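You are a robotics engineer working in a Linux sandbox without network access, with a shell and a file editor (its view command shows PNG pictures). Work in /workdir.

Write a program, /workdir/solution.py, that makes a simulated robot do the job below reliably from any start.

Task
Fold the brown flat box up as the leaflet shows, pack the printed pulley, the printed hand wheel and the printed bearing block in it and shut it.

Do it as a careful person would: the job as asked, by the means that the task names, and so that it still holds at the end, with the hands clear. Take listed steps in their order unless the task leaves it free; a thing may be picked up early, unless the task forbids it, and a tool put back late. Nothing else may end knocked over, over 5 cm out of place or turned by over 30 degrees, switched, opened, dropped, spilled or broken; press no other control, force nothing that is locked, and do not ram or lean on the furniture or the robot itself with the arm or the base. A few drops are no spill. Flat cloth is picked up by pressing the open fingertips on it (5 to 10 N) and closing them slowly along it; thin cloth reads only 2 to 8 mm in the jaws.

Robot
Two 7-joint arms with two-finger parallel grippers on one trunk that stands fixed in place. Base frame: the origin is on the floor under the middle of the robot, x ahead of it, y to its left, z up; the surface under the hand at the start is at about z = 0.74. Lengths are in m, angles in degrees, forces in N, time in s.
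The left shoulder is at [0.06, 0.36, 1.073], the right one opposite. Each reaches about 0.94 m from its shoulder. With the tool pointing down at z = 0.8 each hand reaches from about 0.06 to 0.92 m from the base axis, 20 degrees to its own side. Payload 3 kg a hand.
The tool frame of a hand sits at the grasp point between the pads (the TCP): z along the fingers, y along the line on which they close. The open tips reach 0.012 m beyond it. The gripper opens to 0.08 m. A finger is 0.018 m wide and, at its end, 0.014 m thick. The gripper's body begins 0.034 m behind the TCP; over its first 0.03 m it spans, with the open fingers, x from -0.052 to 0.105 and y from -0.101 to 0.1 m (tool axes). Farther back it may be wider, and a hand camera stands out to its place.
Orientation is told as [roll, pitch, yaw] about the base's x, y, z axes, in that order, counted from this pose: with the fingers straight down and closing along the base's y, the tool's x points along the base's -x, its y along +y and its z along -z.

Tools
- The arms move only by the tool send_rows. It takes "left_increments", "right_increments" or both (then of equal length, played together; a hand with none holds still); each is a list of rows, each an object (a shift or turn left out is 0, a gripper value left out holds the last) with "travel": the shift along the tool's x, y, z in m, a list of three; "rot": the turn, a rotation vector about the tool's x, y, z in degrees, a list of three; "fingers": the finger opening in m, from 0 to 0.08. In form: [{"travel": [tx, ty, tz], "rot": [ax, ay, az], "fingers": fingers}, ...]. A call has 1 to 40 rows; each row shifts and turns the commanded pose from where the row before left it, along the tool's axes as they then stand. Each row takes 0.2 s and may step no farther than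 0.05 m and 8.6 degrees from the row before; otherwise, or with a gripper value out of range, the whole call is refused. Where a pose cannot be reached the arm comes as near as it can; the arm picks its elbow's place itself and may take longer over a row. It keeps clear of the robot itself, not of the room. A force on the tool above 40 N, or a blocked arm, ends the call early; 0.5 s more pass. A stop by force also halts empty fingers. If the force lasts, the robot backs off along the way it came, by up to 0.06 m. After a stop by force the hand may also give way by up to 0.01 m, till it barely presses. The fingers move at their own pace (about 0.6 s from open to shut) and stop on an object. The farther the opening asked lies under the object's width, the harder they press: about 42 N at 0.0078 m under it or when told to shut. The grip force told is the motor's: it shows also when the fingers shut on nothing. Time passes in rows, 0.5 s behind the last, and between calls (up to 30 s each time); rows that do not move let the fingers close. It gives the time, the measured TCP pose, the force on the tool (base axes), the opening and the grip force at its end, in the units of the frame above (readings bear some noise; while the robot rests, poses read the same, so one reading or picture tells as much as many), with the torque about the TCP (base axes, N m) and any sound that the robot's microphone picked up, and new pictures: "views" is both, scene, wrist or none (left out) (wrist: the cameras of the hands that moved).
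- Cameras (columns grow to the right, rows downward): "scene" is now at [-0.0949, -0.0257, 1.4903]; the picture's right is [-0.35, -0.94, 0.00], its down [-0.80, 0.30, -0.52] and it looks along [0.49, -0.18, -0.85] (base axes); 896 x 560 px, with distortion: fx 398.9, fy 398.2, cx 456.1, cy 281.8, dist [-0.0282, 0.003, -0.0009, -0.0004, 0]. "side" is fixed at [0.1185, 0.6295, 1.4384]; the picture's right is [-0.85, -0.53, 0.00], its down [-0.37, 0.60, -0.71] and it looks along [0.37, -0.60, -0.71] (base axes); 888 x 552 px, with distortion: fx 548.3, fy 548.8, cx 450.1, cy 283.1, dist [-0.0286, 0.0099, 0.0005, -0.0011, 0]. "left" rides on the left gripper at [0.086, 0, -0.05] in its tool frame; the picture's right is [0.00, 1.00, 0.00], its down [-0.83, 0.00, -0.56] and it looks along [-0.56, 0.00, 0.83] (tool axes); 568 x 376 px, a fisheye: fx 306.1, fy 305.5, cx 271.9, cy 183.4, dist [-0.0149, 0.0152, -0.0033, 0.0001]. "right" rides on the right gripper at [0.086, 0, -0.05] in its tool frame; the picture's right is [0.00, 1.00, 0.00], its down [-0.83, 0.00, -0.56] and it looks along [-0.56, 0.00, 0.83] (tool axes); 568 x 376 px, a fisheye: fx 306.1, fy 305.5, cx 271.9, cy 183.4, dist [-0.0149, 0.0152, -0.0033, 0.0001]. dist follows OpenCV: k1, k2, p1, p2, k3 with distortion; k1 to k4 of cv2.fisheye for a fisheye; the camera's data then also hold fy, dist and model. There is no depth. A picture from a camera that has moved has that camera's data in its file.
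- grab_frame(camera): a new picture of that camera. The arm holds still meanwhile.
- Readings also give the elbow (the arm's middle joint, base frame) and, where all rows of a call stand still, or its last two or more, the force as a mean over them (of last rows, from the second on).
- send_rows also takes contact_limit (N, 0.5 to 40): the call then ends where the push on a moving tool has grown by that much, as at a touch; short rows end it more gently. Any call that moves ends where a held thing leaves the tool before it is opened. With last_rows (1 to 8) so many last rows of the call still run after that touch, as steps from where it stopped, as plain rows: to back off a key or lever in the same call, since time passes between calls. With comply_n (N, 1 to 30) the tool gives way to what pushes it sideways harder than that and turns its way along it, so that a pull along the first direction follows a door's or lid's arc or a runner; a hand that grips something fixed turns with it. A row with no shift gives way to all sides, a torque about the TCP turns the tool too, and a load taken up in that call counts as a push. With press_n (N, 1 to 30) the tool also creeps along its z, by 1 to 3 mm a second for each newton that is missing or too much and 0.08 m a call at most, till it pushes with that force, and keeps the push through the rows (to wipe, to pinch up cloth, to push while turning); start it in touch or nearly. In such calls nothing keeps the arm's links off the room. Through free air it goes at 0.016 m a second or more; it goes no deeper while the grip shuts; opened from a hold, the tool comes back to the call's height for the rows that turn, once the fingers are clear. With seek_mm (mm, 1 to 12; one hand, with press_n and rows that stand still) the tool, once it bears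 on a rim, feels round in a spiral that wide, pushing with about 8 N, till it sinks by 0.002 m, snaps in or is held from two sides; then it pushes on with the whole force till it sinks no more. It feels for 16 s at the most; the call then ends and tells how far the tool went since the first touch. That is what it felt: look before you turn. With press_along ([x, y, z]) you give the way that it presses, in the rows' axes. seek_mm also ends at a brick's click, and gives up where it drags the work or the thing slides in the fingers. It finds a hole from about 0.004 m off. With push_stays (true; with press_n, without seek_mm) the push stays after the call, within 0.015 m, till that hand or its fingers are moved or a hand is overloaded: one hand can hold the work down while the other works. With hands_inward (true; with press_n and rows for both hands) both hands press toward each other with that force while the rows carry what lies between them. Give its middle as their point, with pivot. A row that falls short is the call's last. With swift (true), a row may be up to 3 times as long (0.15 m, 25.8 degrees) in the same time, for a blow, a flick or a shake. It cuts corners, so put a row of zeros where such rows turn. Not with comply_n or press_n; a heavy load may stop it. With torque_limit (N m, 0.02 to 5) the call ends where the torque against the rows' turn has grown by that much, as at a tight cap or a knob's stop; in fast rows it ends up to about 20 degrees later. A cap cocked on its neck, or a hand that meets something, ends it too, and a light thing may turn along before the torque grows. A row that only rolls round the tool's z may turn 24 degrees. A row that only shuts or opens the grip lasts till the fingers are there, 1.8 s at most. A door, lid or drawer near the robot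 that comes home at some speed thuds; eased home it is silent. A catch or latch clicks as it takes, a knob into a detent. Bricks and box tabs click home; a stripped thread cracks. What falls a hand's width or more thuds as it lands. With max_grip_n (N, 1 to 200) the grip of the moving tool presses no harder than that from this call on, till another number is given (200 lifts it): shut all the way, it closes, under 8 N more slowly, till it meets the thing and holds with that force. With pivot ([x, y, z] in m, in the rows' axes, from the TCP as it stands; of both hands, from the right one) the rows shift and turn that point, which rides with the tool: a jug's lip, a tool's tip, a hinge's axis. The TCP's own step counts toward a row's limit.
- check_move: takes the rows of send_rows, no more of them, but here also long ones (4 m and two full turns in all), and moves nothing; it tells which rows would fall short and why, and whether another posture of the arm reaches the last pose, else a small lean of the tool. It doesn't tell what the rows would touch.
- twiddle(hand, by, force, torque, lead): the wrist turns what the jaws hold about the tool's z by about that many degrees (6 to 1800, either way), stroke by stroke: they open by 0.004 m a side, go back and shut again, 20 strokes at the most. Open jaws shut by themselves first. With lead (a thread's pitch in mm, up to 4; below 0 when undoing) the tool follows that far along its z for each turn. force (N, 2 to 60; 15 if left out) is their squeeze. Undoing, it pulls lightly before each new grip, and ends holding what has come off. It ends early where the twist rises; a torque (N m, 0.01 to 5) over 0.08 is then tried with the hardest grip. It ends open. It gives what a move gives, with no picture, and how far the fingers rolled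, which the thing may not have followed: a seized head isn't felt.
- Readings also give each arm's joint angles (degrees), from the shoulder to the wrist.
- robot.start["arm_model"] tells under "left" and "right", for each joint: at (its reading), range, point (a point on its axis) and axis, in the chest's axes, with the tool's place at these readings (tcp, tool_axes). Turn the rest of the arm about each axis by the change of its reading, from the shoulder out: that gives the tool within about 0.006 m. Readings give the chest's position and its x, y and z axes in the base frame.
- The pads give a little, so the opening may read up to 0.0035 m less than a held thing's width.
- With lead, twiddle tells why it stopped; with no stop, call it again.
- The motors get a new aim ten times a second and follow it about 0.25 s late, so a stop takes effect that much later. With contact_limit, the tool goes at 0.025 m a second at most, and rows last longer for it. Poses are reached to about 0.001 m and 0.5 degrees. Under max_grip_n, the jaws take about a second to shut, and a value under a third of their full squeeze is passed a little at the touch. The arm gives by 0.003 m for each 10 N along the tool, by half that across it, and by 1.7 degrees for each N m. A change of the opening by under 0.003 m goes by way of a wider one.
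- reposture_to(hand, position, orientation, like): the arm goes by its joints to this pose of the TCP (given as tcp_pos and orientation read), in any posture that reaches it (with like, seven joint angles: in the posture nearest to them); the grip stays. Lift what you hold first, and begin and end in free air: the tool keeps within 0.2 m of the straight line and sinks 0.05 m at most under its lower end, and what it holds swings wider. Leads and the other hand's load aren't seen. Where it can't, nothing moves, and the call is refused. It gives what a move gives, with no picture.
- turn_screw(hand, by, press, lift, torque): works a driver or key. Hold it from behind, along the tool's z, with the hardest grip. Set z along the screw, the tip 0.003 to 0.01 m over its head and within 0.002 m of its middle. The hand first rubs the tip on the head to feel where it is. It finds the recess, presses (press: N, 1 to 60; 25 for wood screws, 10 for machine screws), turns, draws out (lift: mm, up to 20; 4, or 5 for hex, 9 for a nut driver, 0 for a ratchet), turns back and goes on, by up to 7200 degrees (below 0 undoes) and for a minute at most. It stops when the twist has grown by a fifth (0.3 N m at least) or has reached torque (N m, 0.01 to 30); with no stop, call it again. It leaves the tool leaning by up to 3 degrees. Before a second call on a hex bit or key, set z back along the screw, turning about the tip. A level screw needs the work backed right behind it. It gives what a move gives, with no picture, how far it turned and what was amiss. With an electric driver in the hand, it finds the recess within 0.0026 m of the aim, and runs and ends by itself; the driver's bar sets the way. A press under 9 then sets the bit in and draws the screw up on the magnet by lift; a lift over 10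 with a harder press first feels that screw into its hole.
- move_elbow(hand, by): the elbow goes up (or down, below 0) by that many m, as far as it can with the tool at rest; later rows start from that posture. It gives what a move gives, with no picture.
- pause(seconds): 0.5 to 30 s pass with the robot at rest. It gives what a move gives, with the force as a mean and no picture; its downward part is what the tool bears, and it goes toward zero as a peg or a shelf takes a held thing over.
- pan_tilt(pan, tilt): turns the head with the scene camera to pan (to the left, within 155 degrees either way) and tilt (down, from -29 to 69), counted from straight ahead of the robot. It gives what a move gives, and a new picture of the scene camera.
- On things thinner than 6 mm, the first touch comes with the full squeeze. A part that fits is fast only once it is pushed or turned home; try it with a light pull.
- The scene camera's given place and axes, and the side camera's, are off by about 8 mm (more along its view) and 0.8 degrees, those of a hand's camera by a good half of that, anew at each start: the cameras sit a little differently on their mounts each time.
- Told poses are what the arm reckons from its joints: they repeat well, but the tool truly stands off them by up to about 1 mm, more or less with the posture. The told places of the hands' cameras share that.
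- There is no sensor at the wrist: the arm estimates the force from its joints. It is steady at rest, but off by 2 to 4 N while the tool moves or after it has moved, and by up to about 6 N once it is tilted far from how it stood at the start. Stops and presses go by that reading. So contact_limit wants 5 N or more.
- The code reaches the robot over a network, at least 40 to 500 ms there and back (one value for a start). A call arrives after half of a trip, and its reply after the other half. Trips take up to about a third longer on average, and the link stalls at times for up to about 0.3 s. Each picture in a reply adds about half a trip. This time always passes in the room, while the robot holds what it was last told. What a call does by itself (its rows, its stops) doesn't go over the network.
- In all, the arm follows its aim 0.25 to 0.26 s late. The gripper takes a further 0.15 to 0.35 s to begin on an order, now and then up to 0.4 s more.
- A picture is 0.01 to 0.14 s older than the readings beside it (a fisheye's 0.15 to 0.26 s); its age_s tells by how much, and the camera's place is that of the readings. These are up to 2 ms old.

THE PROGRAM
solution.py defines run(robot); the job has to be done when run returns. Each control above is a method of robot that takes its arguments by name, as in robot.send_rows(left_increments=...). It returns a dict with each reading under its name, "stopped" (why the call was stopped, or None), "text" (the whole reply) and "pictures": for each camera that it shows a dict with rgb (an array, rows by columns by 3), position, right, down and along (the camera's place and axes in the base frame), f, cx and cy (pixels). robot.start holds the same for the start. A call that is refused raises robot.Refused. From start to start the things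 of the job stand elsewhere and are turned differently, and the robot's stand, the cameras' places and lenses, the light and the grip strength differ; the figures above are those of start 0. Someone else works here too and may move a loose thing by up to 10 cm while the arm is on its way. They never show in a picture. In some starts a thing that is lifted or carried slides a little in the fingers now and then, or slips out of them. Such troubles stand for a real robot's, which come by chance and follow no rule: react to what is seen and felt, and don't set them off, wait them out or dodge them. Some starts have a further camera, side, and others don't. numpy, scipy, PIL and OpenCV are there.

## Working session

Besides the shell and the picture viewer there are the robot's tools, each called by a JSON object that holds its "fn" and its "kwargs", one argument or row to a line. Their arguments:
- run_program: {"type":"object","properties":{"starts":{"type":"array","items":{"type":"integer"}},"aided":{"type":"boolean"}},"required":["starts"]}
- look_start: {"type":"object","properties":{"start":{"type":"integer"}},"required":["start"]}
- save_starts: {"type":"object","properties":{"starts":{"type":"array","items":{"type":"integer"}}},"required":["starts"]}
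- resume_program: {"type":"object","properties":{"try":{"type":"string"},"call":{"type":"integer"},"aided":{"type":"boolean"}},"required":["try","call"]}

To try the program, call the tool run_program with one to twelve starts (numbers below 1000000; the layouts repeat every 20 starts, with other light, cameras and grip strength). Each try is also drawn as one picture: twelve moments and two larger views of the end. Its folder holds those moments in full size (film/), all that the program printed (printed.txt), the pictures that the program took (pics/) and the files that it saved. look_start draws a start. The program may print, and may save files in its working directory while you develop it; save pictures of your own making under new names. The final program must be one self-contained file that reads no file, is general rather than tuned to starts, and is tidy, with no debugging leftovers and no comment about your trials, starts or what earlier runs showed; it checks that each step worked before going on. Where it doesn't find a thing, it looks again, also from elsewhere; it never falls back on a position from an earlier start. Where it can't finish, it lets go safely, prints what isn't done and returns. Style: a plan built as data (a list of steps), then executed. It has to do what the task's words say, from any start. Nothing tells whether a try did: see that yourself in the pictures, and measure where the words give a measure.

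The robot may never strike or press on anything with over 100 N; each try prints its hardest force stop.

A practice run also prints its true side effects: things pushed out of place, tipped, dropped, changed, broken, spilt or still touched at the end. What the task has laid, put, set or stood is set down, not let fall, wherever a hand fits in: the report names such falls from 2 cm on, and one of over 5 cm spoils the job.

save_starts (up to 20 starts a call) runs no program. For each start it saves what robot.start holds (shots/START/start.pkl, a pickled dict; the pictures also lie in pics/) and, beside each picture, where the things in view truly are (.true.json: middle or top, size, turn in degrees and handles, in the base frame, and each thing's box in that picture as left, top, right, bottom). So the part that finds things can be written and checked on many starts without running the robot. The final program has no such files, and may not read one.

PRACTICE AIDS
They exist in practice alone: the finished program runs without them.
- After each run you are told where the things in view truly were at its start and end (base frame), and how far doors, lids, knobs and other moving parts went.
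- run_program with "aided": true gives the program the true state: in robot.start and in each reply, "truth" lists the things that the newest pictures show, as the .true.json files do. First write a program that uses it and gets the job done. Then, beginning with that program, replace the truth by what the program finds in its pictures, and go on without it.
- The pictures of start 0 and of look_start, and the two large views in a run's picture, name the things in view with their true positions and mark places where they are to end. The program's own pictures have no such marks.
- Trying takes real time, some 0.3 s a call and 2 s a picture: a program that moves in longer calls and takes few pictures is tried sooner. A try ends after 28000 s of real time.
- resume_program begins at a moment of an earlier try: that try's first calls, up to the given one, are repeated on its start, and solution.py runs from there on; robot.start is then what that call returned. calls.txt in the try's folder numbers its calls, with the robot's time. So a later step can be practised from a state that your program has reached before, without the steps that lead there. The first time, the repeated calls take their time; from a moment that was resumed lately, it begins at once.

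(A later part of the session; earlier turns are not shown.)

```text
truly, at the start (base frame, m): brown flat box middle [0.398, 0.258, 0.741], turned 2.0 degrees; printed pulley middle [0.32, -0.148, 0.75], turned 18.0 degrees; brown flat box inside top [0.398, 0.26, 0.743], turned 2.0 degrees; printed hand wheel middle [0.402, -0.069, 0.75], turned 58.0 degrees; printed bearing block middle [0.503, -0.024, 0.75], turned -43.0 degrees; box leaflet middle [0.706, 0.276, 0.873], turned -88.0 degrees; brown flat box right back ear middle [0.507, 0.378, 0.741], turned to 0.0 degrees (shut 90.0, open 0.0); brown flat box right side middle [0.51, 0.261, 0.741], turned to 0.0 degrees (shut 90.0, open 0.0); brown flat box back wall middle [0.395, 0.375, 0.741], turned to -0.0 degrees (shut 90.0, open 0.0); cloth tray middle [0.5, -0.36, 0.76], turned -90.0 degrees; brown flat box right lid wing middle [0.493, 0.493, 0.741], turned to 0.0 degrees (shut 90.0, open 0.0); brown flat box inner wall middle [0.403, 0.083, 0.741], turned to 0.0 degrees (shut 90.0, open 0.0); brown flat box right front ear middle [0.513, 0.144, 0.741], turned to -0.0 degrees (shut 90.0, open 0.0); brown flat box lid middle [0.392, 0.487, 0.741], turned to 0.0 degrees (shut 90.0, open 0.0); brown flat box wall top middle [0.402, 0.112, 0.741], turned to -0.0 degrees (shut 90.0, open 0.0); brown flat box front wall middle [0.401, 0.141, 0.741], turned to -0.0 degrees (shut 90.0, open 0.0)
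truly, at the end (base frame, m): brown flat box middle [0.457, -0.012, 0.741], turned 0.0 degrees; printed pulley middle [0.416, 0.015, 0.753], turned 17.0 degrees; brown flat box inside top [0.457, -0.01, 0.743], turned 0.0 degrees; printed hand wheel middle [0.493, 0.015, 0.753], turned 58.0 degrees; printed bearing block middle [0.455, -0.043, 0.753], turned 0.0 degrees; cloth tray middle [0.5, -0.36, 0.76], turned -90.0 degrees; brown flat box wall top middle [0.458, -0.1, 0.793], turned to 89.3 degrees (shut 90.0, open 0.0); brown flat box right front ear middle [0.515, -0.1, 0.767], turned to 89.6 degrees (shut 90.0, open 0.0); brown flat box front wall middle [0.458, -0.104, 0.767], turned to 89.4 degrees (shut 90.0, open 0.0); brown flat box inner wall middle [0.458, -0.096, 0.767], turned to 89.9 degrees (shut 90.0, open 0.0); box leaflet middle [0.706, 0.276, 0.873], turned -88.0 degrees; brown flat box lid flap middle [0.458, -0.092, 0.765], turned to 85.8 degrees (shut 90.0, open 0.0); brown flat box left front ear middle [0.4, -0.1, 0.767], turned to 89.6 degrees (shut 90.0, open 0.0); brown flat box right side middle [0.544, -0.011, 0.767], turned to 89.6 degrees (shut 90.0, open 0.0); brown flat box right lid wing middle [0.538, -0.007, 0.769], turned to 92.9 degrees (shut 90.0, open 0.0); brown flat box lid middle [0.457, -0.005, 0.789], turned to 94.0 degrees (shut 90.0, open 0.0)
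truly, parts that move: brown flat box right back ear turns from 90 (shut) to 0 (open) degrees: 0 at the start, -21.3 to 151.7 on the way, 90.2 at the end; brown flat box right side turns from 90 (shut) to 0 (open) degrees: 0 at the start, 0 to 143.8 on the way, 89.6 at the end; brown flat box back wall turns from 90 (shut) to 0 (open) degrees: -0 at the start, -1.1 to 90.5 on the way, 88.1 at the end; brown flat box right lid wing turns from 90 (shut) to 0 (open) degrees: 0 at the start, 0 to 157.4 on the way, 92.9 at the end; brown flat box inner wall turns from 90 (shut) to 0 (open) degrees: 0 at the start, -0.7 to 107.5 on the way, 89.9 at the end; brown flat box right front ear turns from 90 (shut) to 0 (open) degrees: -0 at the start, -21.4 to 149.9 on the way, 89.6 at the end; brown flat box lid turns from 90 (shut) to 0 (open) degrees: 0 at the start, -2.5 to 94 on the way, 94 at the end; brown flat box wall top turns from 90 (shut) to 0 (open) degrees: -0 at the start, -1 to 97.6 on the way, 89.3 at the end
The box is folded, packed and shut.

start 270: the program ran to its end; ended at 1117 s after 553 calls; force stops 1, the hardest at 40 N; side effects: none; picture: runs/068_start270/film.png
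truly, at the start (base frame, m): brown flat box middle [0.457, 0.218, 0.741], turned -20.0 degrees; printed pulley middle [0.368, -0.083, 0.75], turned 8.0 degrees; brown flat box inside top [0.457, 0.219, 0.743], turned -20.0 degrees; printed hand wheel middle [0.642, -0.065, 0.75], turned 177.0 degrees; printed bearing block middle [0.507, -0.045, 0.75], turned -58.0 degrees; brown flat box right side middle [0.562, 0.179, 0.741], turned to 0.0 degrees (shut 90.0, open 0.0); brown flat box right front ear middle [0.521, 0.068, 0.741], turned to -0.0 degrees (shut 90.0, open 0.0); brown flat box back wall middle [0.497, 0.328, 0.741], turned to -0.0 degrees (shut 90.0, open 0.0); brown flat box right back ear middle [0.602, 0.288, 0.741], turned to 0.0 degrees (shut 90.0, open 0.0); brown flat box front wall middle [0.416, 0.108, 0.741], turned to -0.0 degrees (shut 90.0, open 0.0); brown flat box inner wall middle [0.396, 0.054, 0.741], turned to 0.0 degrees (shut 90.0, open 0.0); cloth tray middle [0.55, -0.36, 0.76], turned -90.0 degrees; brown flat box left side middle [0.351, 0.257, 0.741], turned to 0.0 degrees (shut 90.0, open 0.0); brown flat box wall top middle [0.406, 0.081, 0.741], turned to -0.0 degrees (shut 90.0, open 0.0); brown flat box left back ear middle [0.392, 0.366, 0.741], turned to 0.0 degrees (shut 90.0, open 0.0); brown flat box lid middle [0.536, 0.433, 0.741], turned to 0.0 degrees (shut 90.0, open 0.0)
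truly, at the end (base frame, m): brown flat box middle [0.469, -0.011, 0.741], turned 0.0 degrees; printed pulley middle [0.428, 0.015, 0.753], turned 4.0 degrees; brown flat box inside top [0.469, -0.009, 0.743], turned 0.0 degrees; printed hand wheel middle [0.507, 0.016, 0.753], turned 172.0 degrees; printed bearing block middle [0.465, -0.041, 0.753], turned -180.0 degrees; cloth tray middle [0.55, -0.36, 0.76], turned -90.0 degrees; brown flat box wall top middle [0.469, -0.099, 0.793], turned to 88.0 degrees (shut 90.0, open 0.0); brown flat box right front ear middle [0.526, -0.099, 0.767], turned to 89.6 degrees (shut 90.0, open 0.0); brown flat box front wall middle [0.469, -0.103, 0.767], turned to 89.4 degrees (shut 90.0, open 0.0); brown flat box inner wall middle [0.469, -0.095, 0.768], turned to 91.2 degrees (shut 90.0, open 0.0); brown flat box lid flap middle [0.469, -0.091, 0.765], turned to 85.4 degrees (shut 90.0, open 0.0); brown flat box left front ear middle [0.411, -0.099, 0.767], turned to 89.6 degrees (shut 90.0, open 0.0); brown flat box right side middle [0.555, -0.011, 0.767], turned to 89.6 degrees (shut 90.0, open 0.0); brown flat box right lid wing middle [0.55, -0.006, 0.769], turned to 92.4 degrees (shut 90.0, open 0.0); brown flat box lid middle [0.469, -0.004, 0.789], turned to 94.4 degrees (shut 90.0, open 0.0); brown flat box left lid wing middle [0.388, -0.006, 0.769], turned to 92.9 degrees (shut 90.0, open 0.0)
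truly, parts that move: brown flat box right side turns from 90 (shut) to 0 (open) degrees: 0 at the start, 0 to 141.7 on the way, 89.6 at the end; brown flat box right front ear turns from 90 (shut) to 0 (open) degrees: -0 at the start, -14.7 to 150.5 on the way, 89.6 at the end; brown flat box back wall turns from 90 (shut) to 0 (open) degrees: -0 at the start, -1.9 to 90.5 on the way, 87.8 at the end; brown flat box right back ear turns from 90 (shut) to 0 (open) degrees: 0 at the start, -14.7 to 151.6 on the way, 89.8 at the end; brown flat box front wall turns from 90 (shut) to 0 (open) degrees: -0 at the start, -2.8 to 90.6 on the way, 89.4 at the end; brown flat box inner wall turns from 90 (shut) to 0 (open) degrees: 0 at the start, -0.8 to 108.2 on the way, 91.2 at the end; brown flat box left side turns from 90 (shut) to 0 (open) degrees: 0 at the start, 0 to 138.7 on the way, 89.1 at the end; brown flat box wall top turns from 90 (shut) to 0 (open) degrees: -0 at the start, -1.1 to 98.2 on the way, 88 at the end
The box is folded, packed and shut.

start 275: the program ran to its end; ended at 222 s after 134 calls; force stops 0; side effects: none; picture: runs/068_start275/film.png
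truly, at the start (base frame, m): brown flat box middle [0.527, 0.221, 0.741], turned 29.0 degrees; printed pulley middle [0.451, -0.059, 0.75], turned 36.0 degrees; brown flat box inside top [0.526, 0.222, 0.743], turned 29.0 degrees; printed hand wheel middle [0.526, -0.152, 0.75], turned 12.0 degrees; printed bearing block middle [0.608, -0.09, 0.75], turned -23.0 degrees; cloth tray middle [0.65, -0.36, 0.76], turned -90.0 degrees; brown flat box left side middle [0.429, 0.167, 0.741], turned to 0.0 degrees (shut 90.0, open 0.0); brown flat box inner wall middle [0.611, 0.068, 0.741], turned to -0.0 degrees (shut 90.0, open 0.0); brown flat box back wall middle [0.471, 0.323, 0.741], turned to -0.0 degrees (shut 90.0, open 0.0); brown flat box front wall middle [0.584, 0.118, 0.741], turned to -0.0 degrees (shut 90.0, open 0.0); brown flat box left back ear middle [0.373, 0.269, 0.741], turned to 0.0 degrees (shut 90.0, open 0.0); brown flat box left front ear middle [0.486, 0.064, 0.741], turned to -0.0 degrees (shut 90.0, open 0.0); brown flat box wall top middle [0.598, 0.093, 0.741], turned to -0.0 degrees (shut 90.0, open 0.0); brown flat box right side middle [0.626, 0.275, 0.741], turned to -0.0 degrees (shut 90.0, open 0.0); brown flat box right back ear middle [0.569, 0.377, 0.741], turned to 0.0 degrees (shut 90.0, open 0.0); brown flat box right front ear middle [0.682, 0.172, 0.741], turned to -0.0 degrees (shut 90.0, open 0.0)
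truly, at the end (base frame, m): brown flat box middle [0.503, 0.203, 0.741], turned 29.0 degrees; printed pulley middle [0.451, -0.059, 0.75], turned 36.0 degrees; brown flat box inside top [0.502, 0.204, 0.743], turned 29.0 degrees; printed hand wheel middle [0.526, -0.152, 0.75], turned 12.0 degrees; printed bearing block middle [0.608, -0.09, 0.75], turned -23.0 degrees; brown flat box right lid wing middle [0.481, 0.456, 0.742], turned to 0.0 degrees (shut 90.0, open 0.0); cloth tray middle [0.65, -0.36, 0.76], turned -90.0 degrees; brown flat box right back ear middle [0.545, 0.359, 0.742], turned to 0.1 degrees (shut 90.0, open 0.0); brown flat box lid middle [0.393, 0.404, 0.742], turned to -0.2 degrees (shut 90.0, open 0.0); brown flat box lid flap middle [0.341, 0.498, 0.742], turned to 0.0 degrees (shut 90.0, open 0.0); brown flat box back wall middle [0.447, 0.306, 0.742], turned to 0.2 degrees (shut 90.0, open 0.0); brown flat box right side middle [0.601, 0.257, 0.742], turned to 0.1 degrees (shut 90.0, open 0.0); brown flat box left back ear middle [0.366, 0.261, 0.767], turned to -8.7 degrees (shut 90.0, open 0.0); brown flat box left lid wing middle [0.302, 0.358, 0.742], turned to -0.0 degrees (shut 90.0, open 0.0); brown flat box left side middle [0.425, 0.161, 0.767], turned to 85.4 degrees (shut 90.0, open 0.0); brown flat box left front ear middle [0.478, 0.056, 0.767], turned to -8.8 degrees (shut 90.0, open 0.0)
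truly, parts that move: brown flat box left side turns from 90 (shut) to 0 (open) degrees: 0 at the start, 0 to 143.7 on the way, 85.4 at the end; brown flat box inner wall turns from 90 (shut) to 0 (open) degrees: -0 at the start, -0 to -0 on the way, -0 at the end; brown flat box back wall turns from 90 (shut) to 0 (open) degrees: -0 at the start, -0 to 0.2 on the way, 0.2 at the end; brown flat box front wall turns from 90 (shut) to 0 (open) degrees: -0 at the start, -0 to 0.1 on the way, 0.1 at the end; brown flat box left back ear turns from 90 (shut) to 0 (open) degrees: 0 at the start, -20.9 to 0 on the way, -8.7 at the end; brown flat box left front ear turns from 90 (shut) to 0 (open) degrees: -0 at the start, -20.9 to -0 on the way, -8.8 at the end; brown flat box wall top turns from 90 (shut) to 0 (open) degrees: -0 at the start, -0 to -0 on the way, -0 at the end; brown flat box right side turns from 90 (shut) to 0 (open) degrees: -0 at the start, -0 to 0.1 on the way, 0.1 at the end
make room for the far side: the jaws did not close on the card as they should
make room for the far side: the jaws did not close on the card as they should
make room for the far side: the jaws did not close on the card as they should
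make room for the far side: the jaws did not close on the card as they should
make room for the far side: the jaws did not close on the card as they should
Not done: make room for the far side; fold the far side up; make room for the ears; fold the near front ear in; fold the far front ear in; fold the near back ear in; fold the far back ear in; raise the front wall; roll the front wall over and lock it; raise the back wall; pack the pulley; pack the hand wheel; pack the bearing block; make room for the wings; lay the lid back; fold the far wing in; fold the near wing in; make room for the lid; fold the flap in; shut the lid

start 278: the program ran to its end; ended at 1104 s after 573 calls; force stops 0; side effects: none; picture: runs/068_start278/film.png
truly, at the start (base frame, m): brown flat box middle [0.398, 0.236, 0.741], turned 6.0 degrees; printed pulley middle [0.562, -0.145, 0.75], turned -159.0 degrees; brown flat box inside top [0.398, 0.238, 0.743], turned 6.0 degrees; printed hand wheel middle [0.374, -0.085, 0.75], turned -14.0 degrees; printed bearing block middle [0.326, -0.18, 0.75], turned -1.0 degrees; box leaflet middle [0.809, 0.218, 0.873], turned -91.0 degrees; brown flat box right side middle [0.51, 0.248, 0.741], turned to 0.0 degrees (shut 90.0, open 0.0); brown flat box right back ear middle [0.497, 0.364, 0.741], turned to 0.0 degrees (shut 90.0, open 0.0); brown flat box right front ear middle [0.522, 0.132, 0.741], turned to -0.0 degrees (shut 90.0, open 0.0); cloth tray middle [0.55, -0.36, 0.76], turned -90.0 degrees; brown flat box right lid wing middle [0.475, 0.479, 0.741], turned to 0.0 degrees (shut 90.0, open 0.0); brown flat box back wall middle [0.386, 0.353, 0.741], turned to -0.0 degrees (shut 90.0, open 0.0);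 brown flat box inner wall middle [0.417, 0.063, 0.741], turned to 0.0 degrees (shut 90.0, open 0.0); brown flat box wall top middle [0.414, 0.091, 0.741], turned to -0.0 degrees (shut 90.0, open 0.0); brown flat box lid middle [0.374, 0.464, 0.741], turned to 0.0 degrees (shut 90.0, open 0.0); brown flat box front wall middle [0.411, 0.12, 0.741], turned to -0.0 degrees (shut 90.0, open 0.0)
truly, at the end (base frame, m): brown flat box middle [0.471, -0.013, 0.741], turned 0.0 degrees; printed pulley middle [0.431, 0.011, 0.753], turned -164.0 degrees; brown flat box inside top [0.471, -0.012, 0.743], turned 0.0 degrees; printed hand wheel middle [0.51, 0.012, 0.753], turned -19.0 degrees; printed bearing block middle [0.468, -0.044, 0.753], turned 0.0 degrees; cloth tray middle [0.55, -0.36, 0.76], turned -90.0 degrees; brown flat box wall top middle [0.471, -0.102, 0.793], turned to 89.4 degrees (shut 90.0, open 0.0); brown flat box right front ear middle [0.528, -0.102, 0.767], turned to 89.6 degrees (shut 90.0, open 0.0); brown flat box front wall middle [0.471, -0.105, 0.767], turned to 89.4 degrees (shut 90.0, open 0.0); brown flat box inner wall middle [0.471, -0.098, 0.767], turned to 89.8 degrees (shut 90.0, open 0.0); brown flat box lid flap middle [0.471, -0.094, 0.765], turned to 85.8 degrees (shut 90.0, open 0.0); brown flat box left front ear middle [0.413, -0.101, 0.767], turned to 89.6 degrees (shut 90.0, open 0.0); brown flat box right side middle [0.558, -0.014, 0.767], turned to 89.6 degrees (shut 90.0, open 0.0); brown flat box right lid wing middle [0.552, -0.01, 0.769], turned to 93.0 degrees (shut 90.0, open 0.0); brown flat box lid middle [0.471, -0.007, 0.789], turned to 94.0 degrees (shut 90.0, open 0.0); brown flat box left lid wing middle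 [0.39, -0.009, 0.769], turned to 93.2 degrees (shut 90.0, open 0.0)
truly, parts that move: brown flat box right side turns from 90 (shut) to 0 (open) degrees: 0 at the start, 0 to 139.2 on the way, 89.6 at the end; brown flat box right back ear turns from 90 (shut) to 0 (open) degrees: 0 at the start, -9.6 to 151.7 on the way, 90.1 at the end; brown flat box right front ear turns from 90 (shut) to 0 (open) degrees: -0 at the start, -9.6 to 150.4 on the way, 89.6 at the end; brown flat box right lid wing turns from 90 (shut) to 0 (open) degrees: 0 at the start, 0 to 157.7 on the way, 93 at the end; brown flat box back wall turns from 90 (shut) to 0 (open) degrees: -0 at the start, -2.1 to 90.5 on the way, 88.1 at the end; brown flat box inner wall turns from 90 (shut) to 0 (open) degrees: 0 at the start, -0.4 to 107.7 on the way, 89.8 at the end; brown flat box wall top turns from 90 (shut) to 0 (open) degrees: -0 at the start, -0.7 to 97.5 on the way, 89.4 at the end; brown flat box lid turns from 90 (shut) to 0 (open) degrees: 0 at the start, -3.1 to 94 on the way, 94 at the end
The box is folded, packed and shut.
```

```bash
cd /workdir && ls runs/068_start275 runs/068_start275/pics | head -80; cat runs/068_start275/printed.txt; tail -100 runs/068_start275/calls.txt | cut -c1-220
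```

```text
runs/068_start275:
calls.txt
film
film.png
pics
printed.txt
solution.py

runs/068_start275/pics:
000_left.json
000_left.png
000_right.json
000_right.png
000_scene.json
000_scene.png
000_side.json
000_side.png
005_scene.json
005_scene.png
006_scene.json
006_scene.png
010_right.json
010_right.png
013_right.json
013_right.png
017_right.json
017_right.png
021_scene.json
021_scene.png
024_scene.json
024_scene.png
071_scene.json
071_scene.png
074_right.json
074_right.png
078_scene.json
078_scene.png
080_scene.json
080_scene.png
088_scene.json
088_scene.png
091_right.json
091_right.png
094_scene.json
094_scene.png
096_scene.json
096_scene.png
104_scene.json
104_scene.png
107_right.json
107_right.png
110_scene.json
110_scene.png
112_scene.json
112_scene.png
120_scene.json
120_scene.png
123_right.json
123_right.png
125_scene.json
125_scene.png
127_scene.json
127_scene.png
135_scene.json
135_scene.png
138_right.json
138_right.png
140_scene.json
140_scene.png
142_scene.json
142_scene.png
149_scene.json
149_scene.png
152_right.json
152_right.png
154_scene.json
154_scene.png
make room for the far side: the jaws did not close on the card as they should
make room for the far side: the jaws did not close on the card as they should
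make room for the far side: the jaws did not close on the card as they should
make room for the far side: the jaws did not close on the card as they should
make room for the far side: the jaws did not close on the card as they should
Not done: make room for the far side; fold the far side up; make room for the ears; fold the near front ear in; fold the far front ear in; fold the near back ear in; fold the far back ear in; raise the front wall; roll the front wall over and lock it; raise the back wall; pack the pulley; pack the hand wheel; pack the bearing block; make room for the wings; lay the lid back; fold the far wing in; fold the near wing in; make room for the lid; fold the flap in; shut the lid
35 53.6 s send_rows
36 54.6 s send_rows
37 55.9 s send_rows
38 56.9 s send_rows
39 57.9 s send_rows
40 58.8 s send_rows
41 62.0 s send_rows
42 64.6 s pause
43 65.3 s send_rows
44 66.5 s send_rows
45 67.7 s send_rows
46 72.8 s send_rows
47 73.6 s send_rows
48 74.4 s send_rows
49 75.2 s send_rows
50 75.9 s send_rows
51 85.5 s pause
52 86.9 s send_rows
53 90.0 s send_rows
54 94.7 s send_rows
55 96.0 s reposture_to
56 97.3 s reposture_to
57 97.3 s grab_frame
58 101.3 s send_rows
59 102.4 s pause
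60 102.5 s grab_frame
61 105.7 s send_rows
62 106.9 s reposture_to
63 107.0 s grab_frame
64 111.1 s send_rows
65 111.2 s grab_frame
66 112.4 s send_rows
67 113.6 s send_rows
68 116.0 s send_rows
69 119.1 s send_rows
70 120.5 s reposture_to
71 121.7 s reposture_to
72 121.7 s grab_frame
73 125.4 s send_rows
74 126.5 s pause
75 126.5 s grab_frame
76 129.7 s send_rows
77 129.8 s grab_frame
78 133.9 s send_rows
79 133.9 s grab_frame
80 135.2 s send_rows
81 136.4 s send_rows
82 138.8 s send_rows
83 142.1 s send_rows
84 143.5 s reposture_to
85 144.6 s reposture_to
86 144.6 s grab_frame
87 148.2 s send_rows
88 149.3 s pause
89 149.3 s grab_frame
90 152.6 s send_rows
91 152.6 s grab_frame
92 156.8 s send_rows
93 156.8 s grab_frame
94 158.1 s send_rows
95 159.2 s send_rows
96 161.6 s send_rows
97 164.8 s send_rows
98 166.2 s reposture_to
99 167.2 s reposture_to
100 167.2 s grab_frame
101 170.9 s send_rows
102 172.0 s pause
103 172.1 s grab_frame
104 175.3 s send_rows
105 175.3 s grab_frame
106 179.4 s send_rows
107 179.4 s grab_frame
108 180.7 s send_rows
109 182.1 s send_rows
110 184.4 s send_rows
111 187.6 s send_rows
112 189.0 s reposture_to
113 190.0 s reposture_to
114 190.0 s grab_frame
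115 193.6 s send_rows
116 194.6 s pause
117 194.7 s grab_frame
118 197.9 s send_rows
119 198.0 s grab_frame
120 202.0 s send_rows
121 202.1 s grab_frame
122 203.4 s send_rows
123 204.5 s send_rows
124 206.9 s send_rows
125 210.1 s send_rows
126 211.5 s reposture_to
127 212.3 s reposture_to
128 212.4 s grab_frame
129 216.0 s send_rows
130 217.0 s pause
131 217.1 s grab_frame
132 220.3 s send_rows
133 220.4 s grab_frame
134 221.5 s send_rows
```

View /workdir/runs/068_start275/film.png

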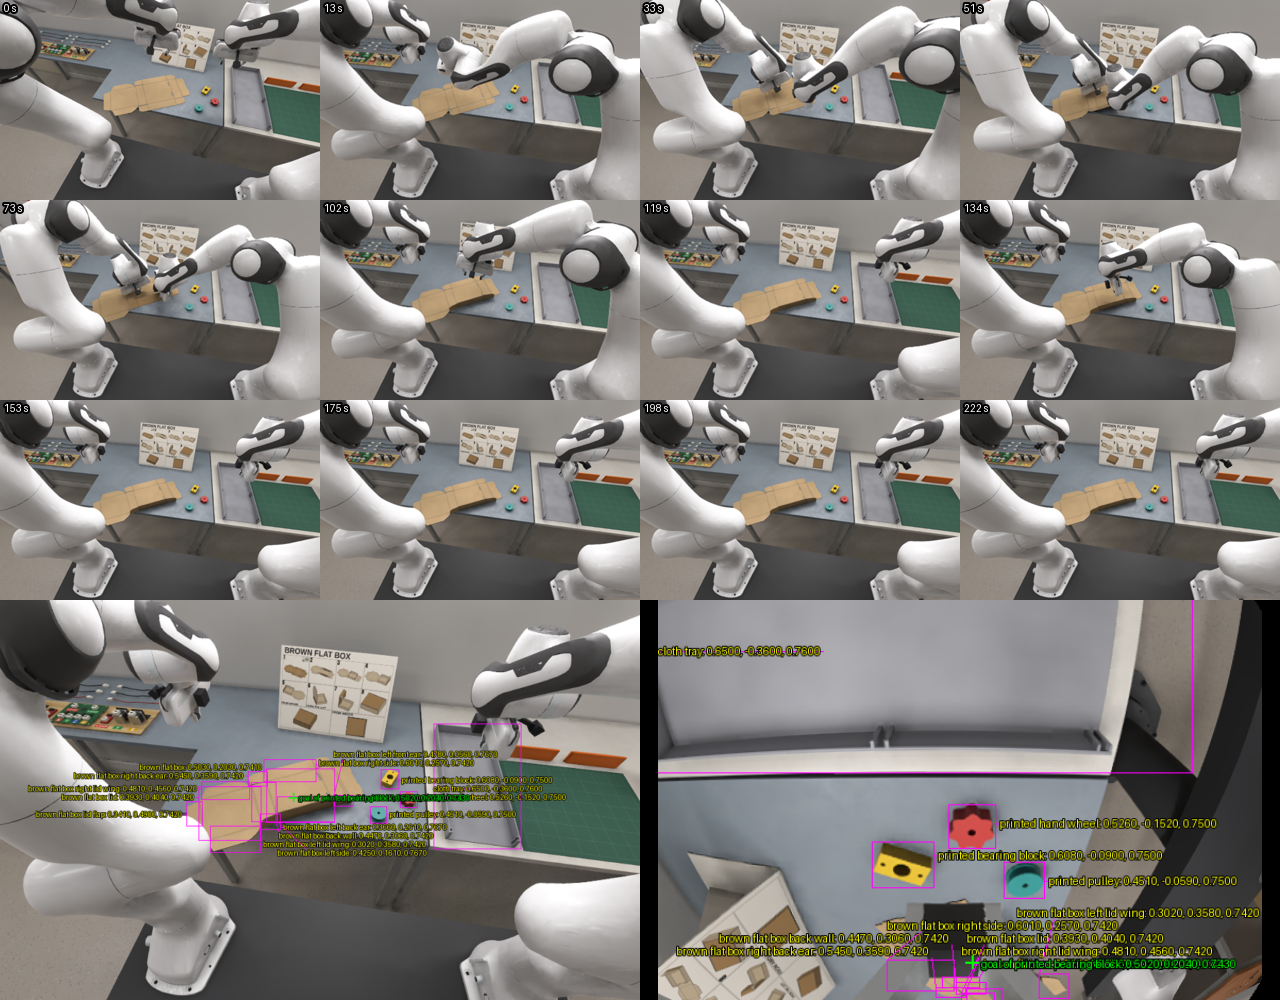

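```bash
cd /workdir && cat dev/core.py
```

```text
"""Folds a flat mailer box up with two arms, packs three printed parts in it and shuts it."""
import re
from collections import namedtuple

import cv2
import numpy as np
from scipy.spatial.transform import Rotation

HANDS = ('left', 'right')
TOOL_DOWN = np.diag([-1.0, 1.0, -1.0])
TIP_AHEAD = 0.012           # finger ends beyond the TCP
FINGER_Y = 0.0135           # pad to the outer face of a finger's end
FINGER_X = 0.009            # half a finger's width
TABLE_Z = 0.74
SHOULDER = {'left': np.array([0.06, 0.36]), 'right': np.array([0.06, -0.36])}


class Trouble(Exception):
    """A step did not come out as it should."""


def sind(a):
    return np.sin(np.radians(a))


def cosd(a):
    return np.cos(np.radians(a))


def turn2(a):
    return np.array([[cosd(a), -sind(a)], [sind(a), cosd(a)]])


def wrap(a):
    return (a + 180.0) % 360.0 - 180.0


# ---------------------------------------------------------------- poses
# A pose is [x, y, z, yaw, lean_x, lean_y, jaws]: the middle of the finger ends, the turn about the
# vertical, the way the wrist leans (degrees) and the opening.

def pose(x, y, z, yaw, lean=(0, 0), jaws=0.0):
    return np.array([x, y, z, yaw, lean[0], lean[1], jaws], float)


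def axes_of(p):
    lean = Rotation.from_rotvec(np.radians([-p[5], p[4], 0.0]))
    return (lean * Rotation.from_euler('z', p[3], degrees=True)).as_matrix() @ TOOL_DOWN


def corner_drop(p):
    """How far the lowest corner of the fingers lies under their middle."""
    R = axes_of(p)
    return FINGER_X * abs(R[2, 0]) + (FINGER_Y + p[6] / 2) * abs(R[2, 1])


def raised(p, dz):
    return p + np.array([0, 0, dz, 0, 0, 0, 0])


def changed(p, **parts):
    q = np.array(p, float)
    for name, value in parts.items():
        q[dict(x=0, y=1, z=2, yaw=3, lean=slice(4, 6), jaws=6)[name]] = value
    return q


class Frame:
    """A place and a turn on the table."""

    def __init__(self, x, y, yaw):
        self.xy, self.yaw = np.array([x, y], float), float(yaw)

    def point(self, xy):
        return self.xy + np.asarray(xy, float) @ turn2(self.yaw).T

    def local(self, xy):
        return (np.asarray(xy, float) - self.xy) @ turn2(self.yaw)

    def out(self, p):
        return np.r_[self.point(p[:2]), p[2] + TABLE_Z, p[3] + self.yaw, turn2(self.yaw) @ p[4:6], p[6]]

    def into(self, p):
        return np.r_[self.local(p[:2]), p[2] - TABLE_Z, p[3] - self.yaw, p[4:6] @ turn2(self.yaw), p[6]]


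class Arms:
    """Moves both hands along lists of poses and keeps track of what they were told."""

    def __init__(self, robot):
        self.robot, self.last, self.clicks, self.undone = robot, robot.start, 0, {}
        self.aim = {hand: pose(0, 0, 0, 0, jaws=self.last[hand + '_gripper_width']) for hand in HANDS}
        for hand in HANDS:
            self.aim[hand][3] = {'left': -75, 'right': 90}[hand]
            self.settle(hand)

    def take(self, reply):
        self.last = reply
        self.clicks += str(reply.get('heard')).count('click')

    def measured(self, hand):
        Q = Rotation.from_euler('xyz', self.last[hand + '_orientation'], degrees=True).as_matrix()
        up = Q[:, 2]
        slant = np.hypot(up[0], up[1])
        lean = up[:2] / max(slant, 1e-9) * np.degrees(np.arctan2(slant, up[2]))
        Z = Rotation.from_rotvec(np.radians([lean[1], -lean[0], 0.0])).as_matrix() @ Q
        yaw = self.aim[hand][3] + wrap(np.degrees(np.arctan2(Z[1, 0], Z[0, 0])) - self.aim[hand][3])
        return np.r_[np.array(self.last[hand + '_tcp_pos']) - TIP_AHEAD * up, yaw, lean, self.width(hand)]

    def width(self, hand):
        return self.last[hand + '_gripper_width']

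    def force(self, hand):
        return np.array(self.last[hand + '_ft_force'])

    def give(self, hand, force):
        """How far the arm yields to a force on the tool."""
        radial = self.aim[hand][:2] - SHOULDER[hand]
        radial /= np.linalg.norm(radial)
        along, up = force[:2] @ radial, force[2]
        return 1e-3 * np.r_[0.33 * force[:2] + radial * (0.13 * along + 0.17 * up), 0.39 * up + 0.17 * along]

    def settle(self, hand):
        """Takes the measured pose as the commanded one."""
        self.aim[hand] = changed(self.measured(hand), jaws=self.aim[hand][6])

    def rows(self, hand, goal, step, turn):
        """The rows that take a hand's aim to a pose."""
        now, count = self.aim[hand], 1
        while True:
            way = np.linspace(now, goal, count + 1)
            axes = [axes_of(p) for p in way]
            tcps = [p[:3] - TIP_AHEAD * R[:, 2] for p, R in zip(way, axes)]
            shifts = [R.T @ (b - a) for R, a, b in zip(axes, tcps, tcps[1:])]
            turns = [Rotation.from_matrix(A.T @ B).as_rotvec(degrees=True) for A, B in zip(axes, axes[1:])]
            over = max(np.linalg.norm(shifts, axis=1).max() / step, np.linalg.norm(turns, axis=1).max() / turn,
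                       abs(goal[3] - now[3]) / count / turn)
            if over <= 1.001:
                break
            count = max(count + 1, int(count * over))
        self.aim[hand] = np.array(goal, float)
        return [{'travel': shift.tolist(), 'rot': rot.tolist(), 'fingers': float(np.clip(goal[6], 0, 0.08))}
                for shift, rot in zip(shifts, turns)]

    def move(self, ways, step=0.04, turn=8.0, **options):
        """Plays {hand: [poses]}; tells why it stopped, or None. After a stop, `undone` holds what each hand had before it."""
        legs = {hand: [self.rows(hand, goal, step, turn) for goal in poses] for hand, poses in ways.items()}
        rows = {hand: sum(leg, []) for hand, leg in legs.items()}
        count = max(map(len, rows.values()))
        for first in range(0, count, 40):
            part = {hand + '_increments': (r + [{}] * (count - len(r)))[first:first + 40] for hand, r in rows.items()}
            self.take(self.robot.send_rows(**part, **options))
            stopped = self.last['stopped']
            if stopped:
                played = first + int((re.findall(r'row (\d+)', stopped) + [40])[0]) - 1
                self.undone = {hand: [self.aim[hand]] for hand in HANDS}
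                for hand, leg in legs.items():
                    done = np.searchsorted(np.cumsum([len(r) for r in leg[:-1]]), played)
                    self.undone[hand] = list(ways[hand][done:])
                for hand in ways if self.touched() else HANDS:
                    self.settle(hand)
                return stopped

    def touched(self):
        """Whether the last move ended at a touch that was asked for."""
        return 'as was asked' in (self.last['stopped'] or '')

    def reposture(self, hand, goal, like):
        """Goes to a pose by the joints, in the posture nearest to the given one."""
        R = axes_of(goal)
        angles = Rotation.from_matrix(R @ TOOL_DOWN).as_euler('xyz', degrees=True)
        self.last = self.robot.reposture_to(hand=hand, position=(goal[:3] - TIP_AHEAD * R[:, 2]).tolist(),
                                            orientation=angles.tolist(), like=list(like))
        self.aim[hand] = changed(goal, jaws=self.aim[hand][6])
        self.settle(hand)

    def joints(self, hand):
        return np.array(self.last[hand + '_joint angles'])

    def pause(self, seconds):
        self.take(self.robot.pause(seconds=seconds))
```

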